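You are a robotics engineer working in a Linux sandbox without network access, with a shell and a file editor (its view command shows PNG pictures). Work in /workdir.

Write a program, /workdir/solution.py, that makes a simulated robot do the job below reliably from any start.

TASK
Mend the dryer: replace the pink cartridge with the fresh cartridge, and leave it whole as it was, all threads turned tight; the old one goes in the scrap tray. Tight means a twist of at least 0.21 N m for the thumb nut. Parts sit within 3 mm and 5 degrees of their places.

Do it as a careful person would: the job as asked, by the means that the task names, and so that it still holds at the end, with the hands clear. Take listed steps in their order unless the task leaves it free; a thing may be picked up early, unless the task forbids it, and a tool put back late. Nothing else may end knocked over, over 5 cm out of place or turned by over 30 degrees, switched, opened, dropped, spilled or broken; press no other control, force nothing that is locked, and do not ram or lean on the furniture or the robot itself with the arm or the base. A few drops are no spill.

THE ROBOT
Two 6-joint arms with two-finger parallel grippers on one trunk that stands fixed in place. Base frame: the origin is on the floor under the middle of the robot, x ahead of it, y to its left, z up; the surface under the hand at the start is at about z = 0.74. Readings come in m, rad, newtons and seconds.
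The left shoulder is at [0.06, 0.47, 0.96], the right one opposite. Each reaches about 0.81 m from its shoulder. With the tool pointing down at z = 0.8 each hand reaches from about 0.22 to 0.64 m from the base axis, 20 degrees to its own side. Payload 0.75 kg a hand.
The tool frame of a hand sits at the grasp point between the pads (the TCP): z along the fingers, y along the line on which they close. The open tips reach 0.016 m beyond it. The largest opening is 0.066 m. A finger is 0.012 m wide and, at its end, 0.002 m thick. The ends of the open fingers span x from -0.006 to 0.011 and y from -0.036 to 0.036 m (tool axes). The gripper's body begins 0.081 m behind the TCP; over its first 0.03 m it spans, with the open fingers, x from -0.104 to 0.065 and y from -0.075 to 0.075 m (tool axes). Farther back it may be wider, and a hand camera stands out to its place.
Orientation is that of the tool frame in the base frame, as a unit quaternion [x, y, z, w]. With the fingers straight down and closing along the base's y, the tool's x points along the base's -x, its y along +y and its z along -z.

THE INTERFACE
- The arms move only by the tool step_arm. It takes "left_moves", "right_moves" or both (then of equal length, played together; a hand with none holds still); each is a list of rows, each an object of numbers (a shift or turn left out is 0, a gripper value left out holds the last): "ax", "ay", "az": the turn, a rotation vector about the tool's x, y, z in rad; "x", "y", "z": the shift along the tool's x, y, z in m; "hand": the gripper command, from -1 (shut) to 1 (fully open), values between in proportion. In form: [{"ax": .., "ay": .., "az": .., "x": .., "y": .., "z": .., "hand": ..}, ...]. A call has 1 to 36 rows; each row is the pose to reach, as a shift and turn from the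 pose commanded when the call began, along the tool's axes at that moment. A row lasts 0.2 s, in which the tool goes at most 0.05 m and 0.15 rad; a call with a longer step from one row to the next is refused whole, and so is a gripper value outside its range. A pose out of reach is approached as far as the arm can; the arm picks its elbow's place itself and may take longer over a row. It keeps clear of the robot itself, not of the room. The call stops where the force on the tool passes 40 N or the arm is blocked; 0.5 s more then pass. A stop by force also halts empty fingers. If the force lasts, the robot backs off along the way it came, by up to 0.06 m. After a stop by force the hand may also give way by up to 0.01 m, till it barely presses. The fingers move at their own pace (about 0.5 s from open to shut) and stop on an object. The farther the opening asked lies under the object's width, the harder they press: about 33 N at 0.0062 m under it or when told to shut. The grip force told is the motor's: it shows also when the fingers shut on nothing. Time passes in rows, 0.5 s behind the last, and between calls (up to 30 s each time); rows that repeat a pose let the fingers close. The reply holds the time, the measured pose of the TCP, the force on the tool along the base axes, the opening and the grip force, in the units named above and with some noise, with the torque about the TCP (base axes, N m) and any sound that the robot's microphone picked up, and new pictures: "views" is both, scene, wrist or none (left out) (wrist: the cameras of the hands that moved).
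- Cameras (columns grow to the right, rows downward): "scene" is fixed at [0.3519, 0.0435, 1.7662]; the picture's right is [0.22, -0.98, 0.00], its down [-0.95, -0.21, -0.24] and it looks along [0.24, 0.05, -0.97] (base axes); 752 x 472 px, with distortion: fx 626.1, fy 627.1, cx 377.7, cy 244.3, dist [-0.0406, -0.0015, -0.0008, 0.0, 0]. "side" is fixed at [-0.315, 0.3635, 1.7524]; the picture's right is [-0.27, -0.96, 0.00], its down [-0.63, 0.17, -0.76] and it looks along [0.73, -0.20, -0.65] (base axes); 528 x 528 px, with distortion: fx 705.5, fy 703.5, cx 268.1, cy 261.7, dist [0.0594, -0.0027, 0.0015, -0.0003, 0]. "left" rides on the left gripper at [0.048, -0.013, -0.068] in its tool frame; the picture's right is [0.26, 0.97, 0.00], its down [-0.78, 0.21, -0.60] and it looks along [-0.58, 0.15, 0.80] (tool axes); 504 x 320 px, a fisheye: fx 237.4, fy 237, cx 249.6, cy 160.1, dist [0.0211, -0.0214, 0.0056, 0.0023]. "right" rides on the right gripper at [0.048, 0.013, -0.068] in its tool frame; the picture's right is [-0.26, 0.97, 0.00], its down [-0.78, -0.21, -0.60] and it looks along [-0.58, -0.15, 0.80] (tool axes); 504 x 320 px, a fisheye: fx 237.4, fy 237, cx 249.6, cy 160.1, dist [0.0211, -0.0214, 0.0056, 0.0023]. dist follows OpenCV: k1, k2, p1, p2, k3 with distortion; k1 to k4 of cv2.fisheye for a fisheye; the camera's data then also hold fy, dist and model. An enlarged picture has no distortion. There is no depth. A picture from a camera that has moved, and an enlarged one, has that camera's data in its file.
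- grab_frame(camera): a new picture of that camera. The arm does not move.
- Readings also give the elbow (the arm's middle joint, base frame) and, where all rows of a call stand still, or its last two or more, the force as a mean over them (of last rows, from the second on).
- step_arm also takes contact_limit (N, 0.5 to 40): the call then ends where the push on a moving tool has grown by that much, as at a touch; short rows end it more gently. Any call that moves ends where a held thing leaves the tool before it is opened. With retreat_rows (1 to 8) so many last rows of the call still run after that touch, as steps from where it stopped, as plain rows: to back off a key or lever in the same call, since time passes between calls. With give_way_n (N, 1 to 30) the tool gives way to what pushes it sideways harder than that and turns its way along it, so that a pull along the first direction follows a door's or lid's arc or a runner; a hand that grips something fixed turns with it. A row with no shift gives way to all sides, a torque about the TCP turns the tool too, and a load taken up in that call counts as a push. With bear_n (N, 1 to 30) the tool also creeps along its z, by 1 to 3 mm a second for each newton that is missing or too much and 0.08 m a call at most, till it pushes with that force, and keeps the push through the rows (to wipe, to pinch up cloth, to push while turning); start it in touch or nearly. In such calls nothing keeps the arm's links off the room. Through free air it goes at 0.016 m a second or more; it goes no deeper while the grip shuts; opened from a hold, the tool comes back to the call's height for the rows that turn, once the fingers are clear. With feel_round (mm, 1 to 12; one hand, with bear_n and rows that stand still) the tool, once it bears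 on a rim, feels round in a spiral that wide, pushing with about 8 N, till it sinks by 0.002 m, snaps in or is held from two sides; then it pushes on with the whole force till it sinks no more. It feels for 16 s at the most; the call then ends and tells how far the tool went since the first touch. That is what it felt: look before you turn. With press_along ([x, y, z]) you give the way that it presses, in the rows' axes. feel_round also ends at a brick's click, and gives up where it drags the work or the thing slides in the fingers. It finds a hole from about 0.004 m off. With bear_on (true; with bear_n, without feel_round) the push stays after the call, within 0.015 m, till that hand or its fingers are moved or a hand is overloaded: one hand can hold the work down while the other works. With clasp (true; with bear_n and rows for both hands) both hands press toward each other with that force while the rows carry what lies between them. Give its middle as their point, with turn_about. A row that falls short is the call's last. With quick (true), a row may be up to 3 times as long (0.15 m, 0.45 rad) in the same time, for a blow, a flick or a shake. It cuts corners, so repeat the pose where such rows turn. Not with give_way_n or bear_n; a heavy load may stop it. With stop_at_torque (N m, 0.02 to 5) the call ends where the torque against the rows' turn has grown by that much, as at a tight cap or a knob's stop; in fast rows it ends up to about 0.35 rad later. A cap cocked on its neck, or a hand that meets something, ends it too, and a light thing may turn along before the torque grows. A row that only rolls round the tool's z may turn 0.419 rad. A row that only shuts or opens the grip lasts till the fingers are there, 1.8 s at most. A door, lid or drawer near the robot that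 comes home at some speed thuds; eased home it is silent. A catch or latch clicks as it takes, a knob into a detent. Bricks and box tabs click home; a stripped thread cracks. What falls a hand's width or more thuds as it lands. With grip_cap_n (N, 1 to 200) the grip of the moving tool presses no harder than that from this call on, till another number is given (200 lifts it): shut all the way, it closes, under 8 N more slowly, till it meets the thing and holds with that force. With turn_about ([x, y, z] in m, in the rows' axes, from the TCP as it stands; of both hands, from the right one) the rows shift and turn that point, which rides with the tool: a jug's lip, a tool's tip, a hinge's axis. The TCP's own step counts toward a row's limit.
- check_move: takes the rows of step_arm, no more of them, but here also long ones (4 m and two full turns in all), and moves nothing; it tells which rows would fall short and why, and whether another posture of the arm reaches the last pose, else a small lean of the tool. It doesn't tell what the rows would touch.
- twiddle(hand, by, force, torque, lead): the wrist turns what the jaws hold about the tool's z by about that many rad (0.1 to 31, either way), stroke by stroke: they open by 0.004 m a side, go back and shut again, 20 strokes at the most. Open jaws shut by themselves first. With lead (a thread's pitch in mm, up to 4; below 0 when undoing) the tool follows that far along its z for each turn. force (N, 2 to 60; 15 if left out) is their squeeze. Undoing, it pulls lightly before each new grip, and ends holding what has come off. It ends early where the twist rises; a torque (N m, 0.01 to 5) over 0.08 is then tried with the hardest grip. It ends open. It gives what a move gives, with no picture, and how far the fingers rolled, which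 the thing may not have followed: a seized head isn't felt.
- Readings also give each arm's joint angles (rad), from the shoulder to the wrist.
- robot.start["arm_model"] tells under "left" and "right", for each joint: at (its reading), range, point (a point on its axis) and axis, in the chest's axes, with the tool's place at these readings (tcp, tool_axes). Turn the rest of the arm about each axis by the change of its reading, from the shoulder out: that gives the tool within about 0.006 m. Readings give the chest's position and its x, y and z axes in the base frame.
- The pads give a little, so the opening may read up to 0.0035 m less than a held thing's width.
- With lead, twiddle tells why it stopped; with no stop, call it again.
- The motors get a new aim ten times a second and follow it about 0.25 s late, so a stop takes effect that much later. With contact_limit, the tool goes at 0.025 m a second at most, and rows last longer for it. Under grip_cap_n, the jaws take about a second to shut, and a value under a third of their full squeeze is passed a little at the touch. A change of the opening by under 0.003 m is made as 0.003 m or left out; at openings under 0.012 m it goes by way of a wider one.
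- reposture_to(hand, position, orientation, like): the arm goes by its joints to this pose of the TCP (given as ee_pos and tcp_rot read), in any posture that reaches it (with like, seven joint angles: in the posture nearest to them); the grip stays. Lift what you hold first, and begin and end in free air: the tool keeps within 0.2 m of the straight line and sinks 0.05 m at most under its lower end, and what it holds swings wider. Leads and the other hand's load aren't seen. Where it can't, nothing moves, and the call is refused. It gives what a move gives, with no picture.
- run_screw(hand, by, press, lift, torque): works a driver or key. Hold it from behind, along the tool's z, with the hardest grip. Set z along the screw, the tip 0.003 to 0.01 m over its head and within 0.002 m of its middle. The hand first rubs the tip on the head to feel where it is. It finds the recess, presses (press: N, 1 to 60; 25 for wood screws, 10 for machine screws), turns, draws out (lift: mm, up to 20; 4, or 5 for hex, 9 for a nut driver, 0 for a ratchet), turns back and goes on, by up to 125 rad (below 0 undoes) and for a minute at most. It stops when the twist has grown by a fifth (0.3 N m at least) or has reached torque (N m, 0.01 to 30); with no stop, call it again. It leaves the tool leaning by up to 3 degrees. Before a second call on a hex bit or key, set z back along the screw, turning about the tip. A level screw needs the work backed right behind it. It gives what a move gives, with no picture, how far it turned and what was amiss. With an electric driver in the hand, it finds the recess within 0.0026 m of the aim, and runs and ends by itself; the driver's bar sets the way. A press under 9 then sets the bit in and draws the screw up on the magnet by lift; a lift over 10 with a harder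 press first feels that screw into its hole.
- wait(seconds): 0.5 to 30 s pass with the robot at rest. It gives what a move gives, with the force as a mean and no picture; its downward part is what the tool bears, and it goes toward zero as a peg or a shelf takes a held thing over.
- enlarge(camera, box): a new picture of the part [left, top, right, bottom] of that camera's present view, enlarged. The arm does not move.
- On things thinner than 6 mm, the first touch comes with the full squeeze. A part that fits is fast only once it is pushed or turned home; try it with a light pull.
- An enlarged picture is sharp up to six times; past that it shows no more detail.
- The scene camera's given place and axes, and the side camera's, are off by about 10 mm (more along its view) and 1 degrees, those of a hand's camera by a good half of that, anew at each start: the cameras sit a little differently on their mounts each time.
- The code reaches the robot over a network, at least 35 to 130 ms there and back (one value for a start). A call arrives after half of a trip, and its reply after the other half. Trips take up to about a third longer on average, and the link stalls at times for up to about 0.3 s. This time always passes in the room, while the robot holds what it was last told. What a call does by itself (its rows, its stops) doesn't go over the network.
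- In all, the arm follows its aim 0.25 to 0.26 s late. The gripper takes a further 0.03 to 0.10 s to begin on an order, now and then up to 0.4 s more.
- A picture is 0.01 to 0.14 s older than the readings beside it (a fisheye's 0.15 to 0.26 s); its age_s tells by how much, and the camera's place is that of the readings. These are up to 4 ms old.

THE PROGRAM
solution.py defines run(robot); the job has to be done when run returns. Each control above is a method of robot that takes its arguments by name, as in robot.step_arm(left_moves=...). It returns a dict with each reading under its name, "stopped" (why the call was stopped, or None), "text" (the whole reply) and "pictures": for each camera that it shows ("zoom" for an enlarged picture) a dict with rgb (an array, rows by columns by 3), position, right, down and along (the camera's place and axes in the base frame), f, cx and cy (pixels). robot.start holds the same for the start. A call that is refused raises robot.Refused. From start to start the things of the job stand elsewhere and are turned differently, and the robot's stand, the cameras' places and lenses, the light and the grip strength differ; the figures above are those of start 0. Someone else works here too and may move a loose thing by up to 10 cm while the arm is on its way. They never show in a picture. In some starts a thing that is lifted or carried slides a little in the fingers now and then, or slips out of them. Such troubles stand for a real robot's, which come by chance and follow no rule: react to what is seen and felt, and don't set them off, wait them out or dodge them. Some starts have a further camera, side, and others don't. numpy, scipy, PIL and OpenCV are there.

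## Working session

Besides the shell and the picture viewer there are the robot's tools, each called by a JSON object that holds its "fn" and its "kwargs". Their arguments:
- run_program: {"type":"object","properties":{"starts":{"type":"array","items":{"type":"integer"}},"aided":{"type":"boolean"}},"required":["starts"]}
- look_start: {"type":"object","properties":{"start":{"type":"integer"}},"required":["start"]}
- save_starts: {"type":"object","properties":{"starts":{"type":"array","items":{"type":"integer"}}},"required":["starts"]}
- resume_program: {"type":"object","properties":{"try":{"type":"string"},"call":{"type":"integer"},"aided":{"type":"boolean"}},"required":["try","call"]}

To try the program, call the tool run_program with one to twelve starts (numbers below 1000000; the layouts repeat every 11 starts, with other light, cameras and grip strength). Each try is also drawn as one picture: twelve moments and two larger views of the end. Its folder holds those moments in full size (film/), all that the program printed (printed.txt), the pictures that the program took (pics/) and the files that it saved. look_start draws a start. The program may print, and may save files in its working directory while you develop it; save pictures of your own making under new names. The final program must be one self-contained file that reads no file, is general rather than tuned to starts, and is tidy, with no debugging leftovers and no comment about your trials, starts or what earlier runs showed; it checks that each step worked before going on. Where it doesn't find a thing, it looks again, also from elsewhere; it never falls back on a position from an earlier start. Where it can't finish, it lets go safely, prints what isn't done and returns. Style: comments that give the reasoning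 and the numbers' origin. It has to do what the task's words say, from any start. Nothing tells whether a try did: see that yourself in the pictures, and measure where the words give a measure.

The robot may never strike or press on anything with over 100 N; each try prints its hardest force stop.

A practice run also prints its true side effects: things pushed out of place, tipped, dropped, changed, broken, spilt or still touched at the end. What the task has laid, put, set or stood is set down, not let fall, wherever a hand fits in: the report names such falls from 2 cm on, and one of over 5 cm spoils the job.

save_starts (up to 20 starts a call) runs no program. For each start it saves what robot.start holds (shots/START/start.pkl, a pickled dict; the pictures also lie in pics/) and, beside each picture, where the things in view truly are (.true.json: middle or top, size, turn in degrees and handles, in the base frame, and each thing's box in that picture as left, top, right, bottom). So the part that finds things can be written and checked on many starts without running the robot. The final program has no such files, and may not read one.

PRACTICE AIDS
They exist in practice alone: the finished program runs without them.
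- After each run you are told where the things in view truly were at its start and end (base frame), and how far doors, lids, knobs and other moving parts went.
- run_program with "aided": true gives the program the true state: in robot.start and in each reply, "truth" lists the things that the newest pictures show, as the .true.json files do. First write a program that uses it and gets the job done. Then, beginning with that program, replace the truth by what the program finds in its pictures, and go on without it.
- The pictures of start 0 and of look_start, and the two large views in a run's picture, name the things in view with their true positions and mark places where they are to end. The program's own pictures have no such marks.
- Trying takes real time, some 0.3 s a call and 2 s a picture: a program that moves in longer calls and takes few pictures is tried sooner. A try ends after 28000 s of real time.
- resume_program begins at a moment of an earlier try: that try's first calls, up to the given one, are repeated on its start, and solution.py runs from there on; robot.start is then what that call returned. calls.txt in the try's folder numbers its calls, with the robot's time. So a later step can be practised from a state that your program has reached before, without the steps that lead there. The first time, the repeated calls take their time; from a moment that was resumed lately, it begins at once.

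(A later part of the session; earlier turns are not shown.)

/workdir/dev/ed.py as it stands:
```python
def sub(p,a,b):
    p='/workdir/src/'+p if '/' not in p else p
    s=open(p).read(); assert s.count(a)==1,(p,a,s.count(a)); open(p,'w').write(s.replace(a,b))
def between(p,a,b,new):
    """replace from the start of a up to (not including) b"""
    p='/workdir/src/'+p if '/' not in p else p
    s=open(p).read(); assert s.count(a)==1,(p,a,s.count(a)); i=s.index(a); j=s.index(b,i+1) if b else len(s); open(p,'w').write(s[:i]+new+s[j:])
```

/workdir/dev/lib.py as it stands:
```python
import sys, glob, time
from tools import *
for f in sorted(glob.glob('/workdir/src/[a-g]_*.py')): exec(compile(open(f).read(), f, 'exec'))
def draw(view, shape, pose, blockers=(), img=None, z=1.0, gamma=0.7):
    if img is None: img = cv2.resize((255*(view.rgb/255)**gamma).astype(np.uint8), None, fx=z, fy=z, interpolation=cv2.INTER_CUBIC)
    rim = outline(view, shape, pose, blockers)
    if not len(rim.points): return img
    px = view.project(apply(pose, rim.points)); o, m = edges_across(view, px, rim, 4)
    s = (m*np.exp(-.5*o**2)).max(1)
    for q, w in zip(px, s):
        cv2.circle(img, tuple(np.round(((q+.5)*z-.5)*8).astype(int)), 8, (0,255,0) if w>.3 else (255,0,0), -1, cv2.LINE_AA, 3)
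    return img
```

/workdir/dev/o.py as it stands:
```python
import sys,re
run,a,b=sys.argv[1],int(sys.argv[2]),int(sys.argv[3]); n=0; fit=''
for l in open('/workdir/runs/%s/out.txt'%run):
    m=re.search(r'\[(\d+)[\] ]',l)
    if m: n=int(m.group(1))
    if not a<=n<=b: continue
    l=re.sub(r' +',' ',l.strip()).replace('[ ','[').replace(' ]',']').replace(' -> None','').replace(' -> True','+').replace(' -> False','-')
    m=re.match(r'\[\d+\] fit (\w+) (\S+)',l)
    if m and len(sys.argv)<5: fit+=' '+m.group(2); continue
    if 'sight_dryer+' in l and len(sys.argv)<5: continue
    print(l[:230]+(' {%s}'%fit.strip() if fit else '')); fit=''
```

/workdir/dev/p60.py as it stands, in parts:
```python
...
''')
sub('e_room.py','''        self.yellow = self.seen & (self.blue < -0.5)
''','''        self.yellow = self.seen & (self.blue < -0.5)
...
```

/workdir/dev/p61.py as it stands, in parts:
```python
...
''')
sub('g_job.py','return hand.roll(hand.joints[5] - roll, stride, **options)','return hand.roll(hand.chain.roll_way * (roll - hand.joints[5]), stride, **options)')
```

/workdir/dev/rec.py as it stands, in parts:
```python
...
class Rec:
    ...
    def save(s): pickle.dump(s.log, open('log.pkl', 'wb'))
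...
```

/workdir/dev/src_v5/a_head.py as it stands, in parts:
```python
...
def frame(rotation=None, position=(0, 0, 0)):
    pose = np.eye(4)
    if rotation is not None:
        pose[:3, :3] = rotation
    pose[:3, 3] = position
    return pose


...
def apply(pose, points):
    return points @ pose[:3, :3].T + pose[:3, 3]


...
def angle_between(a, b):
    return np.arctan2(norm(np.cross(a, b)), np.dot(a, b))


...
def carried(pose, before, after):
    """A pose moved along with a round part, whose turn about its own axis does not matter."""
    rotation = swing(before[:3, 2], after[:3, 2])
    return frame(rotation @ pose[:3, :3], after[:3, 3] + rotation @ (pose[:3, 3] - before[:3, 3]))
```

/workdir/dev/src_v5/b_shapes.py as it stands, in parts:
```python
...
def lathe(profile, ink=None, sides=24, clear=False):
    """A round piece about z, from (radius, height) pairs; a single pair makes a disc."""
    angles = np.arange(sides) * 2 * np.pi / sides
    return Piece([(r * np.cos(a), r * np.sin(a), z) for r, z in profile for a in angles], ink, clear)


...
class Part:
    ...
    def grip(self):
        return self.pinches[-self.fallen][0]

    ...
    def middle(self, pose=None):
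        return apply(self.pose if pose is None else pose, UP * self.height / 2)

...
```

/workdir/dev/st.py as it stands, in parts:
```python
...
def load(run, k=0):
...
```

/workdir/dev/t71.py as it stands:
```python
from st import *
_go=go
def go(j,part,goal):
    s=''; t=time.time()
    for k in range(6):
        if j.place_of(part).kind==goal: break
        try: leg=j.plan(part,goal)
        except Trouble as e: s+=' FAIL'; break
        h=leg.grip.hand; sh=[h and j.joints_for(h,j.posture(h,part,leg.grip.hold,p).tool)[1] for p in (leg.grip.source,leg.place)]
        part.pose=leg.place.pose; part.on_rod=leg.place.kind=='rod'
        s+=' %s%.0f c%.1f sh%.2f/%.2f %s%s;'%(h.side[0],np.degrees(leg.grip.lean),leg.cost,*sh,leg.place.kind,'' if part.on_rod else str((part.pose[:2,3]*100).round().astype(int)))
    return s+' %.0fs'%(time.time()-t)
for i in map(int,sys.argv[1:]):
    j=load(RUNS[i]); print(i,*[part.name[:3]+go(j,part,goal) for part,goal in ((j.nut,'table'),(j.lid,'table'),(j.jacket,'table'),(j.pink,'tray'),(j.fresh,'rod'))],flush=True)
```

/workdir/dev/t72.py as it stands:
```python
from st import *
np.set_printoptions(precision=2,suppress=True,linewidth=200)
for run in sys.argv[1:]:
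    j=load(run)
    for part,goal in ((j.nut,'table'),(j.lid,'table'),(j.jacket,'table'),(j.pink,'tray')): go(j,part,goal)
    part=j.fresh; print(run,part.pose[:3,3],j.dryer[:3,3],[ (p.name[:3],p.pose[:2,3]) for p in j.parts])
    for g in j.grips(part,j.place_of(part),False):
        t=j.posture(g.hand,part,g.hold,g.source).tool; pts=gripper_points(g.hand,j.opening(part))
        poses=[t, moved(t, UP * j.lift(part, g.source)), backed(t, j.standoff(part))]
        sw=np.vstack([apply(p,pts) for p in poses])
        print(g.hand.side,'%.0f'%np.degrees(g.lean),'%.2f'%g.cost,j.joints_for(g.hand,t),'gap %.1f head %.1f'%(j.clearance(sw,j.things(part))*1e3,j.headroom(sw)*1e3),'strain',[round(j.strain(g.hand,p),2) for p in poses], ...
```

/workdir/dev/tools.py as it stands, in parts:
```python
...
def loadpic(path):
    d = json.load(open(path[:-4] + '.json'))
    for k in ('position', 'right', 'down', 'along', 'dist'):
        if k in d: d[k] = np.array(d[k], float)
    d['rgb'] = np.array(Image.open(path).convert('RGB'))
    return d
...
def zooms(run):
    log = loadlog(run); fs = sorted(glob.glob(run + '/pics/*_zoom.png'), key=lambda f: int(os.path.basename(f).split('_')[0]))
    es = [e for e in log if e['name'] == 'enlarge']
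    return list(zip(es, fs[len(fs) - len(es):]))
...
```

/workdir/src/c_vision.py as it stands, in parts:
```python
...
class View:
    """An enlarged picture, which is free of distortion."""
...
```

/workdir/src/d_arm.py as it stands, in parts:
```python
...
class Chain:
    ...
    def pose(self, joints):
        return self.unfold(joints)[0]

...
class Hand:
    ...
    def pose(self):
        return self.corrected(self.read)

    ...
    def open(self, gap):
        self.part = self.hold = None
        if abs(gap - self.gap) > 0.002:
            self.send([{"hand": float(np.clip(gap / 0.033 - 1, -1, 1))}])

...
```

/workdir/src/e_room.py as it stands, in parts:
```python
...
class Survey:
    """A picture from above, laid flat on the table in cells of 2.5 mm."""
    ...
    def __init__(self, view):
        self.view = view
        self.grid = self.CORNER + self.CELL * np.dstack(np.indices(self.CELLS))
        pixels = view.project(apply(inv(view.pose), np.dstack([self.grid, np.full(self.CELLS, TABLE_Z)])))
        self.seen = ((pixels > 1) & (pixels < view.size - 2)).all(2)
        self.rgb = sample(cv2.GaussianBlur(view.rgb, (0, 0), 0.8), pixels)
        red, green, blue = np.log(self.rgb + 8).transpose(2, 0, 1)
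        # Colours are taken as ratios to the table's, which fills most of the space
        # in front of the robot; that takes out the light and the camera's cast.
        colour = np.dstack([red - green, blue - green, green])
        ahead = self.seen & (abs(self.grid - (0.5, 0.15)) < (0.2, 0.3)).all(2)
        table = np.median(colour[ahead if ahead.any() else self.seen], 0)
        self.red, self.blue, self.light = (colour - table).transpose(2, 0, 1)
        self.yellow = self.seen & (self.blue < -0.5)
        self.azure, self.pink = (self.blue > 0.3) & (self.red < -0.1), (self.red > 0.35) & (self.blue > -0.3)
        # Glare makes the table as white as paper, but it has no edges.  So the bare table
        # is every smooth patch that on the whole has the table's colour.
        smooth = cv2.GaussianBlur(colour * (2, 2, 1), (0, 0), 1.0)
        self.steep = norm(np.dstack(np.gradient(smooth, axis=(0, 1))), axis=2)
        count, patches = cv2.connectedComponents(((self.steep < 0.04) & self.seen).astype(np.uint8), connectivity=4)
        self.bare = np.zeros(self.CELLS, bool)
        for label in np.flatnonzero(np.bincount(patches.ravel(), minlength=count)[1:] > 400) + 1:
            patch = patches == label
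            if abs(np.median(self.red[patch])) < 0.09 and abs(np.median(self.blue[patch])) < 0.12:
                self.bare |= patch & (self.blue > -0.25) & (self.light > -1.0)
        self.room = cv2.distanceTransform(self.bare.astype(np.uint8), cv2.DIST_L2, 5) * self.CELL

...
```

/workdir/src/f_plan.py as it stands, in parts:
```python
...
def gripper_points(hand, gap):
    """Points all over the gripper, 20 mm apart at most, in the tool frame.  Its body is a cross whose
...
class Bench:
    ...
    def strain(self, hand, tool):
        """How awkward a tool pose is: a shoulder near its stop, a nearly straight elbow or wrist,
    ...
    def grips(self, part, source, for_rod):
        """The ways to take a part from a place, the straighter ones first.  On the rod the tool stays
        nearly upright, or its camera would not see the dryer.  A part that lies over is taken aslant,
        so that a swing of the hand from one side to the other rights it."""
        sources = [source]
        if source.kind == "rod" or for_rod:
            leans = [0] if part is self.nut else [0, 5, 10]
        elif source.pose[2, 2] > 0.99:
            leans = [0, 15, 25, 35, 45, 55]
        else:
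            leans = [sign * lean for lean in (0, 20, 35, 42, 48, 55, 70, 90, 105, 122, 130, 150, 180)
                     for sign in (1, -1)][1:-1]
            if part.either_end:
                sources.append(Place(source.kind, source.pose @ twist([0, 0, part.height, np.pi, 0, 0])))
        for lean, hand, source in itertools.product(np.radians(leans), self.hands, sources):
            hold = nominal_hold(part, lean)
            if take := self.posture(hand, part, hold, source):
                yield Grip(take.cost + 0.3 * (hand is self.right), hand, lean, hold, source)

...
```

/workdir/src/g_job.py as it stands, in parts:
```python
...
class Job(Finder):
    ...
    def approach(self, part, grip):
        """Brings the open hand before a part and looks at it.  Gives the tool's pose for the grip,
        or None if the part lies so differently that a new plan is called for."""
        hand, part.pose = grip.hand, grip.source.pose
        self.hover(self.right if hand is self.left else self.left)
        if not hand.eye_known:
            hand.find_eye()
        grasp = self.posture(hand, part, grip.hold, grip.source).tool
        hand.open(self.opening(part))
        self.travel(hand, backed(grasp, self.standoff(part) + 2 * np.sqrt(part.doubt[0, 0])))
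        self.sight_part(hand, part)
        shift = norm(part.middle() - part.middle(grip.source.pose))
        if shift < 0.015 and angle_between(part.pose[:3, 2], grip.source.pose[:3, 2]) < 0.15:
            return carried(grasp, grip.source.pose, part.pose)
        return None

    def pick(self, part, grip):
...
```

```bash
cd /workdir/dev && cat > p63.py <<'EOF'
from ed import *
between('f_plan.py','def gripper_points(hand','Place = namedtuple','''def gripper_points(hand, gap):
    """Points all over the gripper, some 20 mm apart, in the tool frame.  Its body is a cross whose spans
    the robot's description gives; the widths of the fingers and of the cross's arms were measured in pictures."""
    def grid(*axes):
        return np.array(list(itertools.product(*axes)))

    def box(*spans):
        points = grid(*(np.linspace(a, b, int((b - a) / 20) + 2) for a, b in spans))
        return points[((points == points.min(0)) | (points == points.max(0))).any(1)]

    finger = np.vstack(np.linspace(grid((-2, 3, 8), (0, 2), [16]), grid((-26, 0, 26), (6, 36), [-48]), 6))
    finger += (0, 500 * gap, 0)
    rail, far_arm = box((-31, 31), (-75, 75), (-100, -62)), box((-115, -40), (-27, 27), (-146, -95))
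    camera = box((35, 65), (-15, 15), (-115, -57)) + (0, 1000 * hand.eye[1, 3], 0)
    wrist = lathe([(45, z) for z in range(-240, -120, 19)], sides=14).points
    return np.vstack([np.vstack([finger, finger * (1, -1, 1), rail, far_arm, camera]) / 1000, wrist])


''')
EOF
python3 p63.py; export OMP_NUM_THREADS=1; (python3 t71.py 0 1 2 3 4 5 > o1.txt 2>&1 &  python3 t71.py 6 7 8 9 10 > o2.txt 2>&1; wait); cat o1.txt o2.txt; python3 t72.py 021_start5 032_start27 027_start16
```

```text
0 nut l0 c1.3 sh0.82/0.73 table[52 38]; 1s lid l5 c1.6 sh0.75/0.63 table[42 18]; 5s jac l5 c1.9 sh0.79/0.31 table[40 32]; 5s pin l5 c3.3 sh0.80/0.92 table[46  6]; r35 c1.4 sh0.91/0.95 tray[61 -7]; 13s fre l45 c5.5 sh1.13/0.97 table[46  6]; l5 c0.2 sh0.92/0.80 rod; 8s
1 nut l0 c1.6 sh0.74/0.50 table[42 34]; 2s lid l0 c2.2 sh0.77/0.46 table[36 22]; 3s jac l5 c2.8 sh0.73/0.12 table[36 46]; 4s pin l0 c0.1 sh0.81/0.91 tray[46  6]; 0s fre l25 c4.9 sh1.04/0.73 table[34 -6]; l5 c0.2 sh0.93/0.74 rod; 10s
2 nut l0 c1.4 sh0.80/0.56 table[42 28]; 2s lid l0 c1.5 sh0.82/0.64 table[50 38]; 2s jac l5 c1.8 sh0.77/0.59 table[42 14]; 5s pin l10 c3.4 sh0.71/0.98 table[42 -2]; r25 c1.2 sh0.70/0.88 tray[ 59 -13]; 13s fre l25 c5.2 sh1.14/0.79 table[42 -2]; l10 c0.3 sh0.98/0.71 rod; 7s
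3 nut l0 c1.6 sh0.29/1.04 table[60 28]; 2s lid l0 c2.0 sh0.32/0.30 table[36 44]; 2s jac l0 c2.3 sh0.38/0.96 table[54 16]; 2s pin l0 c0.1 sh0.39/0.77 tray[35  3]; 1s fre l0 c0.2 sh0.40/0.39 rod; 1s
4 nut l0 c1.3 sh0.43/0.38 table[38 42]; 1s lid l0 c2.1 sh0.46/0.37 table[34 28]; 2s jac l0 c2.2 sh0.51/0.32 table[42 54]; 1s pin l10 c2.1 sh0.42/1.09 tray[49  1]; 0s fre l0 c0.1 sh0.71/0.52 rod; 0s
5 nut l0 c1.3 sh0.81/0.67 table[50 36]; 1s lid l0 c1.5 sh0.84/0.59 table[42 24]; 4s jac l5 c2.3 sh0.79/0.17 table[36 36]; 6s pin l10 c2.8 sh0.73/1.13 tray[48  1]; 1s fre l35 c5.4 sh1.12/0.70 table[36 12]; l5 c0.1 sh0.56/0.80 rod; 6s
6 nut l0 c1.2 sh0.43/0.49 table[36 24]; 3s lid l0 c1.4 sh0.46/0.32 table[36 38]; 3s jac l0 c2.2 sh0.51/0.60 table[36 10]; 2s pin l0 c3.7 sh0.52/0.81 table[48 14]; l25 c2.0 sh0.61/1.01 tray[50 -2]; 13s fre l10 c0.7 sh1.08/0.43 rod; 0s
7 nut l0 c1.3 sh0.67/0.65 table[50 44]; 1s lid l0 c1.6 sh0.69/0.44 table[40 34]; 4s jac l0 c2.0 sh0.74/0.40 table[36 20]; 2s pin l10 c1.5 sh0.62/1.00 tray[45 -1]; 1s fre l10 c0.4 sh0.98/0.62 rod; 1s
8 nut l0 c1.4 sh0.62/0.47 table[40 36]; 2s lid l0 c2.0 sh0.64/0.49 table[36 24]; 2s jac l0 c2.3 sh0.69/0.17 table[36 48]; 2s pin l0 c0.2 sh0.70/0.85 tray[40  6]; 1s fre l25 c3.5 sh0.91/0.70 table[52 14]; l5 c0.2 sh0.92/0.64 rod; 8s
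9 nut l0 c1.4 sh0.46/0.43 table[40 42]; 1s lid l0 c1.8 sh0.49/0.38 table[34 30]; 2s jac l0 c2.4 sh0.54/0.23 table[38 56]; 2s pin l10 c1.5 sh0.45/0.99 tray[42 -1]; 2s fre l0 c0.0 sh0.89/0.56 rod; 0s
10 nut l0 c1.3 sh0.57/0.54 table[46 40]; 2s lid l0 c1.4 sh0.60/0.42 table[38 30]; 3s jac l0 c2.3 sh0.65/0.15 table[36 48]; 3s pin l0 c0.1 sh0.66/0.80 tray[38  4]; 1s fre l15 c2.9 sh1.10/0.76 table[52 14]; l0 c0.0 sh0.92/0.66 rod; 5s
021_start5 [0.69 0.17 0.74] [0.56 0.23 0.74] [('nut', array([0.5 , 0.36])), ('lid', array([0.42, 0.24])), ('jac', array([0.36, 0.36])), ('pin', array([0.48, 0.01])), ('fre', array([0.69, 0.17]))]
left 35 2.14 [ 0.51  1.12  0.66 -0.28  0.81  0.44] gap 15.9 head 48.7 strain [np.float64(0.97), np.float64(0.43), np.float64(0.14)] [135, 129, 174, 114, 16, 83, 89]
032_start27 [0.69 0.17 0.74] [0.56 0.23 0.74] [('nut', array([0.5 , 0.36])), ('lid', array([0.42, 0.24])), ('jac', array([0.36, 0.36])), ('pin', array([0.48, 0.02])), ('fre', array([0.69, 0.17]))]
left 35 1.38 [ 0.5   1.09  0.73 -0.28  0.78  0.44] gap 15.9 head 48.7 strain [np.float64(0.17), np.float64(0.21), np.float64(0.13)] [131, 121, 170, 107, 16, 78, 90]
left 55 5.28 [ 0.24  1.2   0.67  0.97  0.94 -1.48] gap 12.9 head 43.4 strain [np.float64(3.07), np.float64(2.12), np.float64(0.44)] [91, 128, 176, 185, 13, 136, 45]
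027_start16 [0.69 0.17 0.74] [0.56 0.23 0.74] [('nut', array([0.4 , 0.24])), ('lid', array([0.5 , 0.36])), ('jac', array([0.36, 0.38])), ('pin', array([0.48, 0.01])), ('fre', array([0.69, 0.17]))]
left 35 2.34 [ 0.5   1.13  0.65 -0.28  0.81  0.43] gap 15.5 head 48.7 strain [np.float64(1.16), np.float64(0.46), np.float64(0.13)] [143, 130, 186, 116, 15, 85, 92]
left 45 11.13 [ 0.52  1.02  0.96 -0.56  0.49  0.71] gap 0.3 head 48.3 strain [np.float64(0.26), np.float64(0.2), np.float64(0.4)] [120, 117, 154, 108, 0, 81, 92]
```

```bash
cd /workdir/dev && python3 - <<'EOF'
from ed import *
sub('f_plan.py','leans = [0, 15, 25, 35, 45, 55]','leans = [0, 15, 25, 30, 35, 40, 45, 55]')
sub('g_job.py','''        shift = norm(part.middle() - part.middle(grip.source.pose))
        if shift < 0.015 and angle_between(part.pose[:3, 2], grip.source.pose[:3, 2]) < 0.15:
            return carried(grasp, grip.source.pose, part.pose)
        return None
''','''        shift = norm(part.middle() - part.middle(grip.source.pose))
        tilt = angle_between(part.pose[:3, 2], grip.source.pose[:3, 2])
        grasp = carried(grasp, grip.source.pose, part.pose)
        return grasp if shift < 0.015 and tilt < 0.15 and np.isfinite(self.strain(hand, grasp)) else None
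''')
EOF
grep -n "tray\|Trying\|bring" ../runs/032_start22/out.txt | cut -c1-150 | sed -n 1,60p; cat tools.py | head -40
```

```text
4:[9 t17] bring nut table
33:[118 t178] bring lid table
50:Trying again: the lid slipped out
72:[192 t345] bring jacket table
92:[225 t422] bring pink tray
112:    [254] plan -> Leg(1.99 right lean 25 tray[601.3 -64.1 744. ])  (5s)
121:[272 t541] set_down R tray[601.3 -64.1 744. ]
122:    [274] tray_has_moved -> True  
123:Trying again: the tray has been moved
140:    [305] plan -> Leg(1.99 right lean 25 tray[601.3 -64.1 744. ])  (5s)
148:[321 t640] set_down R tray[601.3 -64.1 744. ]
149:    [323] tray_has_moved -> True  
150:Trying again: the tray has been moved
167:    [351] plan -> Leg(1.99 right lean 25 tray[601.3 -64.1 744. ])  (5s)
177:[371 t747] set_down R tray[601.3 -64.1 744. ]
178:    [373] tray_has_moved -> True  
179:Trying again: the tray has been moved
194:    [399] plan -> Leg(1.99 right lean 25 tray[601.4 -64.1 744. ])  (4s)
202:[414 t839] set_down R tray[601.4 -64.1 744. ]
203:    [416] tray_has_moved -> False  
210:[434 t867] bring fresh rod
261:[538 t1038] bring jacket rod
298:[596 t1112] bring lid rod
306:Trying again: the lid slipped out
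324:Trying again: the lid slipped out
397:[787 t1505] bring nut rod
471:[921 t1712] bring pink tray
474:    [925] search -> True tray [601. -53. 778.] tilt 0  (10s)
import numpy as np, json, pickle, cv2, glob, os
from PIL import Image
np.set_printoptions(precision=4, suppress=True, linewidth=170)
def loadpic(path):
    d = json.load(open(path[:-4] + '.json'))
    for k in ('position', 'right', 'down', 'along', 'dist'):
        if k in d: d[k] = np.array(d[k], float)
    d['rgb'] = np.array(Image.open(path).convert('RGB'))
    return d
def loadlog(run): return pickle.load(open(run + '/log.pkl', 'rb'))
def back(p, uv, z):
    d = p['along'] + p['right'] * (uv[0] - p['cx']) / p['f'] + p['down'] * (uv[1] - p['cy']) / p['f']
    return p['position'] + d * (z - p['position'][2]) / d[2]
def tile(ims, cols, out='/workdir/pics/m.png', w=None):
    if w: ims = [cv2.resize(i, (w, int(i.shape[0] * w / i.shape[1])), interpolation=cv2.INTER_AREA) for i in ims]
    H = max(i.shape[0] for i in ims); W = max(i.shape[1] for i in ims)
    rows = (len(ims) + cols - 1) // cols
    M = np.zeros((H * rows, W * min(cols, len(ims)), 3), np.uint8)
    for k, i in enumerate(ims):
        M[k // cols * H:k // cols * H + i.shape[0], k % cols * W:k % cols * W + i.shape[1]] = i
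    Image.fromarray(M).save(out)
def zooms(run):
    log = loadlog(run); fs = sorted(glob.glob(run + '/pics/*_zoom.png'), key=lambda f: int(os.path.basename(f).split('_')[0]))
    es = [e for e in log if e['name'] == 'enlarge']
    return list(zip(es, fs[len(fs) - len(es):]))
def plot(x, y, c=None, size=(310, 280), ylim=None, xlim=None, title='', line=False):
    x, y = np.asarray(x, float), np.asarray(y, float); W, H = size; im = np.full((H, W, 3), 255, np.uint8)
    xl = xlim or (x.min(), x.max() + 1e-9); yl = ylim or (y.min(), y.max() + 1e-9)
    px = lambda v: 38 + (v - xl[0]) / (xl[1] - xl[0]) * (W - 46); py = lambda v: H - 18 - (v - yl[0]) / (yl[1] - yl[0]) * (H - 34)
    def ticks(a, b):
        s = 10 ** np.floor(np.log10((b - a) / 3)); s *= [k for k in (1, 2, 5, 10) if (b - a) / (s * k) < 8][0]; return np.arange(np.ceil(a / s), np.floor(b / s) + 1) * s
    for t in ticks(*xl): cv2.line(im, (int(px(t)), 14), (int(px(t)), H - 18), (220,) * 3); cv2.putText(im, '%g' % round(t, 4), (int(px(t)) - 10, H - 4), 0, .35, (0, 0, 0))
    for t in ticks(*yl): cv2.line(im, (38, int(py(t))), (W - 8, int(py(t))), (220,) * 3); cv2.putText(im, '%g' % round(t, 4), (1, int(py(t)) + 4), 0, .35, (0, 0, 0))
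    for k, (a, b) in enumerate(zip(px(x), py(y))):
        col = (0, 0, 0) if c is None else tuple(int(v) for v in c[k]); cv2.circle(im, (int(a), int(b)), 2, col, -1)
        if line and k: cv2.line(im, (int(px(x[k - 1])), int(py(y[k - 1]))), (int(a), int(b)), col)
    cv2.putText(im, title, (40, 11), 0, .4, (0, 0, 0)); return im
```

```bash
cd /workdir/dev && cat > t75.py <<'EOF'
from st import *
j=load('032_start22'); r='/workdir/runs/032_start22'; ims=[]
for e,f in zooms(r):
    if e['n'] in (274,323,416):
        top=Survey(View(loadpic(f),j.survey.view.pose))
        around = apply(inv(j.tray), np.dstack([top.grid, np.zeros(top.CELLS)]))[..., :2]
        off = (abs(around) > 0.095).any(2) & (norm(around, axis=2) < 0.2) & ~j.survey.yellow
        im=top.rgb.astype(np.uint8).copy(); im[top.yellow&off]=(255,0,0); print(e['n'],(top.yellow&off).sum(), top.rgb[top.yellow&off].mean(0), np.median(top.light[top.yellow&off]), np.percentile(top.light[top.yellow&~off],[5,50]),np.percentile(top.blue[top.yellow&~off],[5,50,95]),np.median(top.blue[top.yellow&off]))
        ims.append(cv2.resize(im[120:320,110:310][::-1,::-1],None,fx=2.5,fy=2.5,interpolation=cv2.INTER_NEAREST))
Image.fromarray(np.hstack(ims)).save('/workdir/pics/m.png')
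EOF
python3 t75.py
```

```text
274 72 [15.1105 24.6866  7.5621] -1.5009618 [-1.5041 -0.9863] [-1.8728 -0.5757 -0.5051] -0.5507473
323 93 [14.9346 24.3668  7.2832] -1.5232525 [-1.4883 -0.988 ] [-1.7486 -0.5792 -0.5049] -0.5463376
416 52 [13.6026 23.3489  7.0319] -1.571772 [-1.5    -0.9917] [-1.6844 -0.5772 -0.5044] -0.54320467
```

View /workdir/pics/m.png

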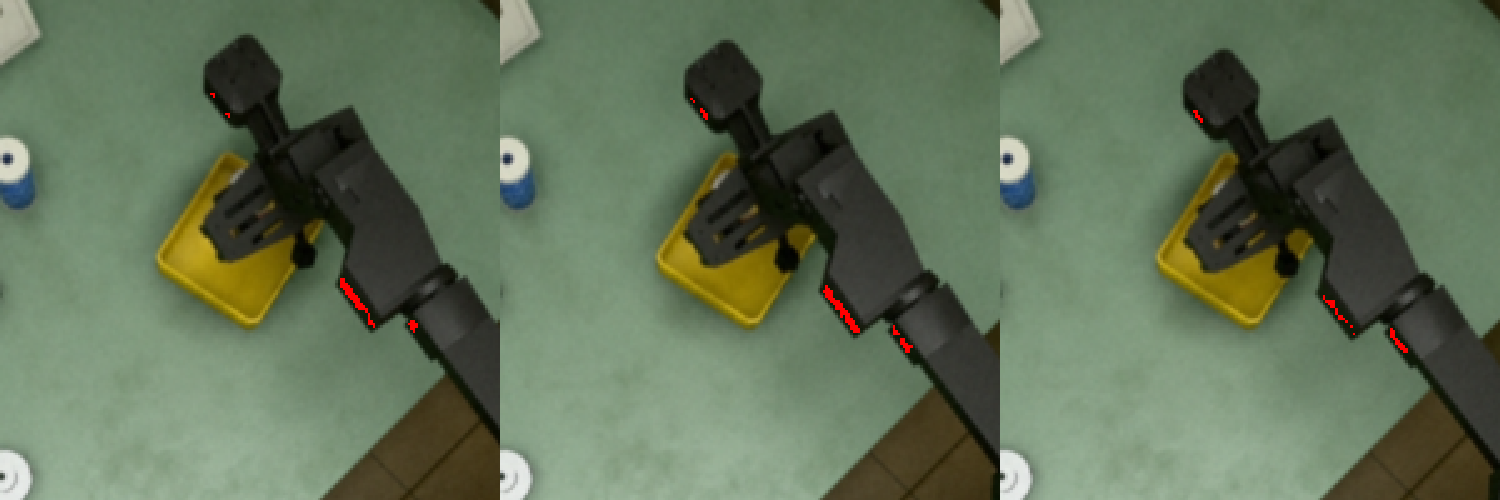

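```bash
cd /workdir/dev && cat > t76.py <<'EOF'
from lib import *
np.set_printoptions(precision=2)
for r in sorted(glob.glob('/workdir/runs/032*')+glob.glob('/workdir/runs/027*')+glob.glob('/workdir/runs/021*')+glob.glob('/workdir/runs/025*')):
    top=Survey(View(pickle.load(open(r+'/survey.pkl','rb')))); st=pickle.load(open(sorted(glob.glob(r+'/state_*.pkl'))[0],'rb'))
    a=abs(apply(inv(st['tray']), np.dstack([top.grid, np.zeros(top.CELLS)]))[..., :2]).max(2)
    m=(a<0.05)&top.yellow; o=(a>0.1)&top.yellow
    new=top.seen&(top.blue<-0.7)&(top.red>0.15)&(top.light>-0.9)
    print(r[14:],'blue',np.percentile(top.blue[m],[50,95]),'red',np.percentile(top.red[m],[5,50]),'light',np.percentile(top.light[m],[5,50]),'kept %.2f'%new[m].mean(),'outside',o.sum(),(new&(a>0.1)).sum())
EOF
python3 t76.py
```

```text
021_start0 blue [-0.95 -0.68] red [0.28 0.29] light [-0.07  0.08] kept 0.91 outside 12755 28
021_start1 blue [-0.62 -0.51] red [0.28 0.29] light [0.03 0.16] kept 0.38 outside 12206 27
021_start2 blue [-0.88 -0.71] red [0.3  0.31] light [-0.07  0.13] kept 0.96 outside 25304 3
021_start4 blue [-0.77 -0.6 ] red [0.29 0.3 ] light [-0.08  0.16] kept 0.65 outside 4876 22
021_start5 blue [-1.15 -0.67] red [0.3  0.31] light [0.03 0.17] kept 0.93 outside 16601 4
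021_start6 blue [-0.86 -0.63] red [0.31 0.31] light [-0.03  0.17] kept 0.85 outside 28674 4
025_start10 blue [-0.69 -0.56] red [0.3  0.31] light [0.06 0.25] kept 0.47 outside 24053 0
025_start3 blue [-0.83 -0.63] red [0.33 0.34] light [0.09 0.25] kept 0.68 outside 16879 0
025_start7 blue [-0.68 -0.51] red [0.27 0.29] light [-0.03  0.06] kept 0.48 outside 14647 37
025_start8 blue [-0.71 -0.58] red [0.29 0.3 ] light [0.03 0.21] kept 0.52 outside 10302 37
025_start9 blue [-0.67 -0.51] red [0.28 0.29] light [-0.04  0.08] kept 0.44 outside 21598 1
027_start11 blue [-0.69 -0.53] red [0.25 0.29] light [-0.07  0.1 ] kept 0.49 outside 6618 11
027_start12 blue [-0.88 -0.64] red [0.32 0.33] light [0.05 0.21] kept 0.83 outside 6916 21
027_start13 blue [-0.95 -0.76] red [0.32 0.32] light [-0.11  0.12] kept 0.99 outside 14604 38
027_start16 blue [-1.35 -0.75] red [0.32 0.32] light [0.04 0.18] kept 0.98 outside 12224 0
032_start14 blue [-0.58 -0.51] red [0.28 0.28] light [0.03 0.13] kept 0.13 outside 15877 11
032_start15 blue [-0.72 -0.59] red [0.29 0.3 ] light [-0.11  0.16] kept 0.57 outside 7746 24
032_start17 blue [-0.68 -0.55] red [0.29 0.3 ] light [-0.02  0.15] kept 0.45 outside 8317 0
032_start18 blue [-0.72 -0.57] red [0.3  0.31] light [0.02 0.21] kept 0.54 outside 15704 0
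032_start19 blue [-0.6  -0.51] red [0.28 0.28] light [0.04 0.17] kept 0.24 outside 28665 44
032_start20 blue [-0.74 -0.59] red [0.31 0.31] light [0.03 0.23] kept 0.59 outside 19900 2
032_start21 blue [-0.62 -0.51] red [0.28 0.29] light [0.07 0.2 ] kept 0.33 outside 44651 13
032_start22 blue [-1.2  -0.86] red [0.31 0.32] light [-0.06  0.11] kept 1.00 outside 13816 11
032_start23 blue [-0.76 -0.61] red [0.3  0.31] light [0.04 0.2 ] kept 0.67 outside 6842 14
032_start24 blue [-0.8  -0.63] red [0.29 0.3 ] light [-0.1   0.14] kept 0.75 outside 24891 14
032_start27 blue [-0.76 -0.52] red [0.27 0.3 ] light [0.02 0.1 ] kept 0.57 outside 7863 19
032_start33 blue [-0.85 -0.65] red [0.28 0.28] light [-0.08  0.09] kept 0.85 outside 30556 7
```

```bash
cd /workdir/dev && cat > t76.py <<'EOF'
from lib import *
np.set_printoptions(precision=2)
for r in sorted(glob.glob('/workdir/runs/032*')+glob.glob('/workdir/runs/027*')+glob.glob('/workdir/runs/021*')+glob.glob('/workdir/runs/025*')):
    top=Survey(View(pickle.load(open(r+'/survey.pkl','rb')))); st=pickle.load(open(sorted(glob.glob(r+'/state_*.pkl'))[0],'rb'))
    a=abs(apply(inv(st['tray']), np.dstack([top.grid, np.zeros(top.CELLS)]))[..., :2]).max(2)
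    m=(a<0.05); s=''
    for b,l in ((-0.35,-0.5),(-0.3,-0.4),(-0.35,-0.3)):
        new=top.seen&(top.blue<b)&(top.red>0.15)&(top.light>l); s+=' | %.2f %d %d'%(new[m].mean(),(new&(a>0.095)).sum(),(new&(a>0.095)&(a<0.2)).sum())
    print(r[14:].ljust(12),'old %.2f'%top.yellow[m].mean(),'blue max %.2f'%np.percentile(top.blue[m],97),s)
EOF
python3 t76.py
```

```text
021_start0   old 1.00 blue max -0.65  | 1.00 4 0 | 1.00 0 0 | 1.00 0 0
021_start1   old 0.83 blue max -0.46  | 1.00 45 0 | 1.00 45 0 | 1.00 3 0
021_start2   old 1.00 blue max -0.69  | 1.00 1 0 | 1.00 0 0 | 1.00 0 0
021_start4   old 1.00 blue max -0.58  | 1.00 21 0 | 1.00 0 0 | 1.00 0 0
021_start5   old 1.00 blue max -0.64  | 1.00 3 0 | 1.00 0 0 | 1.00 0 0
021_start6   old 1.00 blue max -0.61  | 1.00 5 0 | 1.00 0 0 | 1.00 0 0
025_start10  old 1.00 blue max -0.55  | 1.00 19 0 | 1.00 5 0 | 1.00 0 0
025_start3   old 1.00 blue max -0.62  | 1.00 5 0 | 1.00 2 0 | 1.00 0 0
025_start7   old 0.41 blue max -0.31  | 0.85 10 0 | 0.99 3 0 | 0.85 0 0
025_start8   old 1.00 blue max -0.56  | 1.00 13 0 | 1.00 4 0 | 1.00 0 0
025_start9   old 0.23 blue max -0.28  | 0.60 0 0 | 0.83 0 0 | 0.60 0 0
027_start11  old 1.00 blue max -0.53  | 1.00 9 0 | 1.00 1 0 | 1.00 0 0
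027_start12  old 1.00 blue max -0.62  | 1.00 10 0 | 1.00 0 0 | 1.00 0 0
027_start13  old 1.00 blue max -0.74  | 1.00 22 0 | 1.00 6 0 | 1.00 0 0
027_start16  old 1.00 blue max -0.72  | 1.00 3 0 | 1.00 0 0 | 1.00 0 0
032_start14  old 0.30 blue max -0.32  | 0.80 2 0 | 1.00 0 0 | 0.80 0 0
032_start15  old 1.00 blue max -0.56  | 1.00 22 0 | 1.00 3 0 | 1.00 0 0
032_start17  old 1.00 blue max -0.54  | 1.00 0 0 | 1.00 0 0 | 1.00 0 0
032_start18  old 1.00 blue max -0.55  | 1.00 0 0 | 1.00 0 0 | 1.00 0 0
032_start19  old 0.73 blue max -0.44  | 1.00 6 0 | 1.00 1 0 | 1.00 0 0
032_start20  old 1.00 blue max -0.57  | 1.00 4 0 | 1.00 0 0 | 1.00 0 0
032_start21  old 0.73 blue max -0.45  | 1.00 16 0 | 1.00 4 0 | 1.00 0 0
032_start22  old 1.00 blue max -0.82  | 1.00 5 0 | 1.00 0 0 | 1.00 0 0
032_start23  old 1.00 blue max -0.59  | 1.00 15 0 | 1.00 2 0 | 1.00 0 0
032_start24  old 1.00 blue max -0.61  | 1.00 11 0 | 1.00 2 0 | 1.00 0 0
032_start27  old 0.97 blue max -0.50  | 1.00 8 0 | 1.00 0 0 | 1.00 0 0
032_start33  old 1.00 blue max -0.63  | 1.00 0 0 | 1.00 0 0 | 1.00 0 0
```

```bash
cd /workdir/dev && python3 - <<'EOF'
from ed import *
sub('e_room.py','self.yellow = self.seen & (self.blue < -0.5)','self.yellow = self.seen & (self.blue < -0.27) & (self.red > 0.15) & (self.light > -0.4)')
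EOF
python3 o.py 032_start23 380 520 x | cut -c1-170 | grep -v "sight_dryer" | head -70; cat t64.py m.py
```

```text
[380] fit cart 0.63 [0. -0. 0. 0.]
[380] sight_hold+ pinch [2.8 -0. 12.] tilt [0.9 -0.7] gap 37.4
[380] fit base 0.58 [0.4 -0.3 -0.1 0.1]
[380] sight_both -> [555.2 227.4 891.3] foot [1.5 -0.7 151.3] tilt [-0.5 0.1]
[380] line_up -> [556.1 229.8 958.] foot [1.5 -0.7 151.3] tilt [-0.5 0.1]
[387] lower- foot [2. -0.4 146.7] tilt [-1. 0.4] dz 0.3 0.1 3.9 0.3 0.0 0.0 0.0 lat 0.9 2.3 2.1 0.1 0.5 0.8 1.1
[389] fit cart 0.62 [-0. 0. -0.1 0.]
[389] sight_hold+ pinch [2.8 -0. 11.9] tilt [0.9 -0.7] gap 37.4
[389] fit base 0.57 [-0.3 0.6 0.2 0.2]
[389] sight_both -> [555.4 227.4 886.5] foot [1.8 -0.7 146.5] tilt [-0.8 0.4]
Trying again: the fresh cartridge does not go onto the rod
[389 t588] get_clear L fresh
[392] fit cart 0.63 [0. -0. 0. 0.]
[392] sight_hold+ pinch [2.8 -0. 12.] tilt [0.9 -0.7] gap 37.4
[395] fit cart 0.63 [-0. -0. 0. 0.]
[395] sight_hold+ pinch [2.7 -0. 12.] tilt [0.9 -0.7] gap 37.4
[395 t594] set_down L table[340. 420. 740.]
[398] fit cart 0.30 [-0. 0.3 -0.3 1.1]
[398] fit cart 0.57 [-0. 0. 0.1 0.]
[398] sight_hold+ pinch [2.7 -0. 12.1] tilt [0.9 -0.7] gap 37.4
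[402] lower+ foot [-216.1 191.8 12.6] tilt [0.5 -0.2] dz 3.7 lat 0.2
[408] lower- foot [-212.2 192.1 -0.2] tilt [-0.5 -0.] dz 2.7 2.4 2.8 2.7 2.0 0.1 lat 2.4 0.7 2.4 1.5 0.9 1.2
[413] fit cart 0.61 [-2.7 -1.3 -0.9 0.3]
[413] sight_part fresh [-212.6 190.4 -0.] tilt 0.1 err [-7.2 -2.6 -2.2 5.4 1.3 -1.5]
[413 t619] get_clear R fresh
[413 t619] search fresh
[416] spot fresh cartridge 0.60 [346. 423. 786.] tilt 2
[416] search+ table [346. 426. 778.] tilt 0 (3s)
[416] plan -> Leg(0.11 left lean 0 rod[553.7 228. 771.])
[416 t624] pick fresh left lean 0
[419] fit cart 0.65 [-11.9 -1.1 1.9 2.7]
[419] sight_part fresh [-206.7 193.2 -0.1] tilt 0.1 err [-0.4 2.5 -1.9 5.6 1.2 -2.4]
[425] fit cart 0.55 [4.4 3.1 2.2 1.1]
[425] sight_part fresh [-206.7 193.9 -0.1] tilt 0.1 err [-0.8 -1.5 -1.9 4.6 1.2 -2.4]
[431] fit cart 0.32 [-0.1 1. -1.5 1.8]
[431] fit cart 0.38 [-8.5 34.6 9.9 29.7]
[431] sight_hold+ pinch [-4.8 -0.2 7.7] tilt [29.3 -1.5] gap 39.1
[431 t646] mount L
[435] fit cart 0.42 [-0.2 0.3 -0.3 0.1]
[435] sight_hold+ pinch [-4.8 -0.3 7.3] tilt [29.4 -1.4] gap 39.1
[435] fit base 0.45 [-12.3 -3. -0.9 4.8]
[435] sight_both -> [586.5 194.7 892.5] foot [32.8 -33.3 152.5] tilt [-2.7 2.6]
[441] fit cart 0.43 [-0.6 0.3 -0.1 0.5]
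[441] sight_hold+ pinch [-4.9 -0.4 7.3] tilt [29.6 -1.] gap 39.1
[441] fit base 0.34 [-4.9 1.5 2.2 0.5]
[441] sight_both -> [556.9 226.5 895.3] foot [3.2 -1.6 155.3] tilt [-0.2 -0.5]
[445] fit cart 0.43 [-0.3 0.2 -0.3 0.3]
[445] sight_hold+ pinch [-4.8 -0.5 6.9] tilt [29.8 -0.8] gap 39.1
[445] fit base 0.35 [-0. 0. 1.3 0.2]
[445] sight_both -> [554.3 227.4 893.8] foot [0.6 -0.6 153.8] tilt [0.3 0.1]
[445] line_up -> [554.4 228. 954.7] foot [0.6 -0.6 153.8] tilt [0.3 0.1]
[455] lower+ foot [0.3 0.1 135.] tilt [0. 0.6] dz 2.2 2.6 1.0 2.2 0.1 2.0 1.0 2.7 3.2 1.8 lat 0.9 0.7 0.8 1.4 1.5 0.9 1.0 0.9 0.4 0.6
[463] lower- foot [4.6 6.9 106.3] tilt [-1.6 -0.3] dz 0.5 0.3 -0.2 lat 12.5 12.7 12.5
[465] fit cart 0.09 [-0.3 -3.5 -1.1 1.6]
[465] fit cart 0.07 [1.6 -7.8 -1.6 5.3]
[465] sight_hold- pinch [-4.8 -0.5 6.9] tilt [29.8 -0.8] gap 37.4
[475] STOP stopped in row 2 (left hand): the arm was blocked; the commanded pose is now the measured one
Trying again: the left arm was stopped: stopped in row 2 (left hand): the arm was blocked; the commanded pose is now the measured one
[475 t702] get_clear L fresh
[478] fit cart 0.08 [-0.4 -8. 6.3 1.1]
[478] fit cart 0.08 [2. -8.9 7.8 4.7]
[478] sight_hold- pinch [-4.8 -0.5 6.9] tilt [29.8 -0.8] gap 37.4
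[478 t706] set_down L table[340. 420. 740.]
[481] fit cart 0.02 [0.6 -6.3 4. 2.6]
[481] fit cart 0.14 [-1.2 -4.4 9.2 11.]
[481] sight_hold- pinch [-4.8 -0.5 6.9] tilt [29.8 -0.8] gap 37.4
[485] lower+ foot [-213.3 191.6 13.8] tilt [0.1 0.1] dz 2.4 lat 0.4
[497] lower+ foot [-213.7 192.3 -25.2] tilt [0.6 -0.3] dz 2.7 3.7 3.1 3.1 3.5 2.6 3.1 3.4 4.0 4.2 3.3 2.3 lat 0.6 0.6 0.2 0.2 1.1 0.0 0.8 1.5 0.9 0.7 1.7 1.4
While getting clear: nothing bears the fresh cartridge
[500] fit cart 0.05 [-1.2 -7.1 5.3 3.1]
from lib import *
import re
from PIL import Image
def mounts(run):
    r='/workdir/runs/'+run; t=open(r+'/out.txt').read(); Fs={}
    for F in pickle.load(open(r+'/fits.pkl','rb')):
        if F['name']=='base': Fs.setdefault(F['n'],F)
    Z={e['n']:f for e,f in zooms(r)}; out=[]
    for blk in re.split(r'\] mount L',t)[1:]:
        blk=re.split(r'\] (?:bring|get_clear|pick|tighten)|secure ->',blk)[0]
        name=re.search(r'fit (\w+)',blk)
        if name: out.append((name.group(1),[(Fs[int(n)],Z[int(n)]) for n in dict.fromkeys(re.findall(r'\[(\d+)\] fit base',blk))]))
    return out
def blk(F): return [(p,[Piece(q*1000,None,not o) for q,o in s]) for p,s in F['bl']]
def crop(F,f,pose=None,half=55):
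    pose=F['pose'] if pose is None else pose
    v=View(loadpic(f)); im=draw(v,BASE,pose,blk(F),z=3.0); c=(v.project(apply(pose,UP*.115))*3).astype(int).clip(half*3,504*3-half*3)
    return im[c[1]-half*3:c[1]+half*3,c[0]-half*3:c[0]+half*3]
if __name__=='__main__':
    ims=[]
    for run,k in (('032_start23',0),('032_start23',3),('021_start4',0),('021_start4',1),('026_start7',0),('021_start0',2),('032_start15',0),('032_start33',3)):
        name,seq=mounts(run)[k]; ims.append(crop(*seq[0]))
    Image.fromarray(np.vstack([np.hstack(ims[:4]),np.hstack(ims[4:])])).save('/workdir/pics/m.png')
from tools import *
import sys
ims=[cv2.imread('/workdir/runs/%s/dbg/%03d.jpg'%(sys.argv[1],int(n)))[...,::-1] for n in sys.argv[2:]]
tile(ims,min(3,len(ims)) if len(ims)!=4 else 2)
```

```bash
cd /workdir/dev && python3 m.py 032_start23 395 398 425 431 435 465
```

```text
(no output)
```

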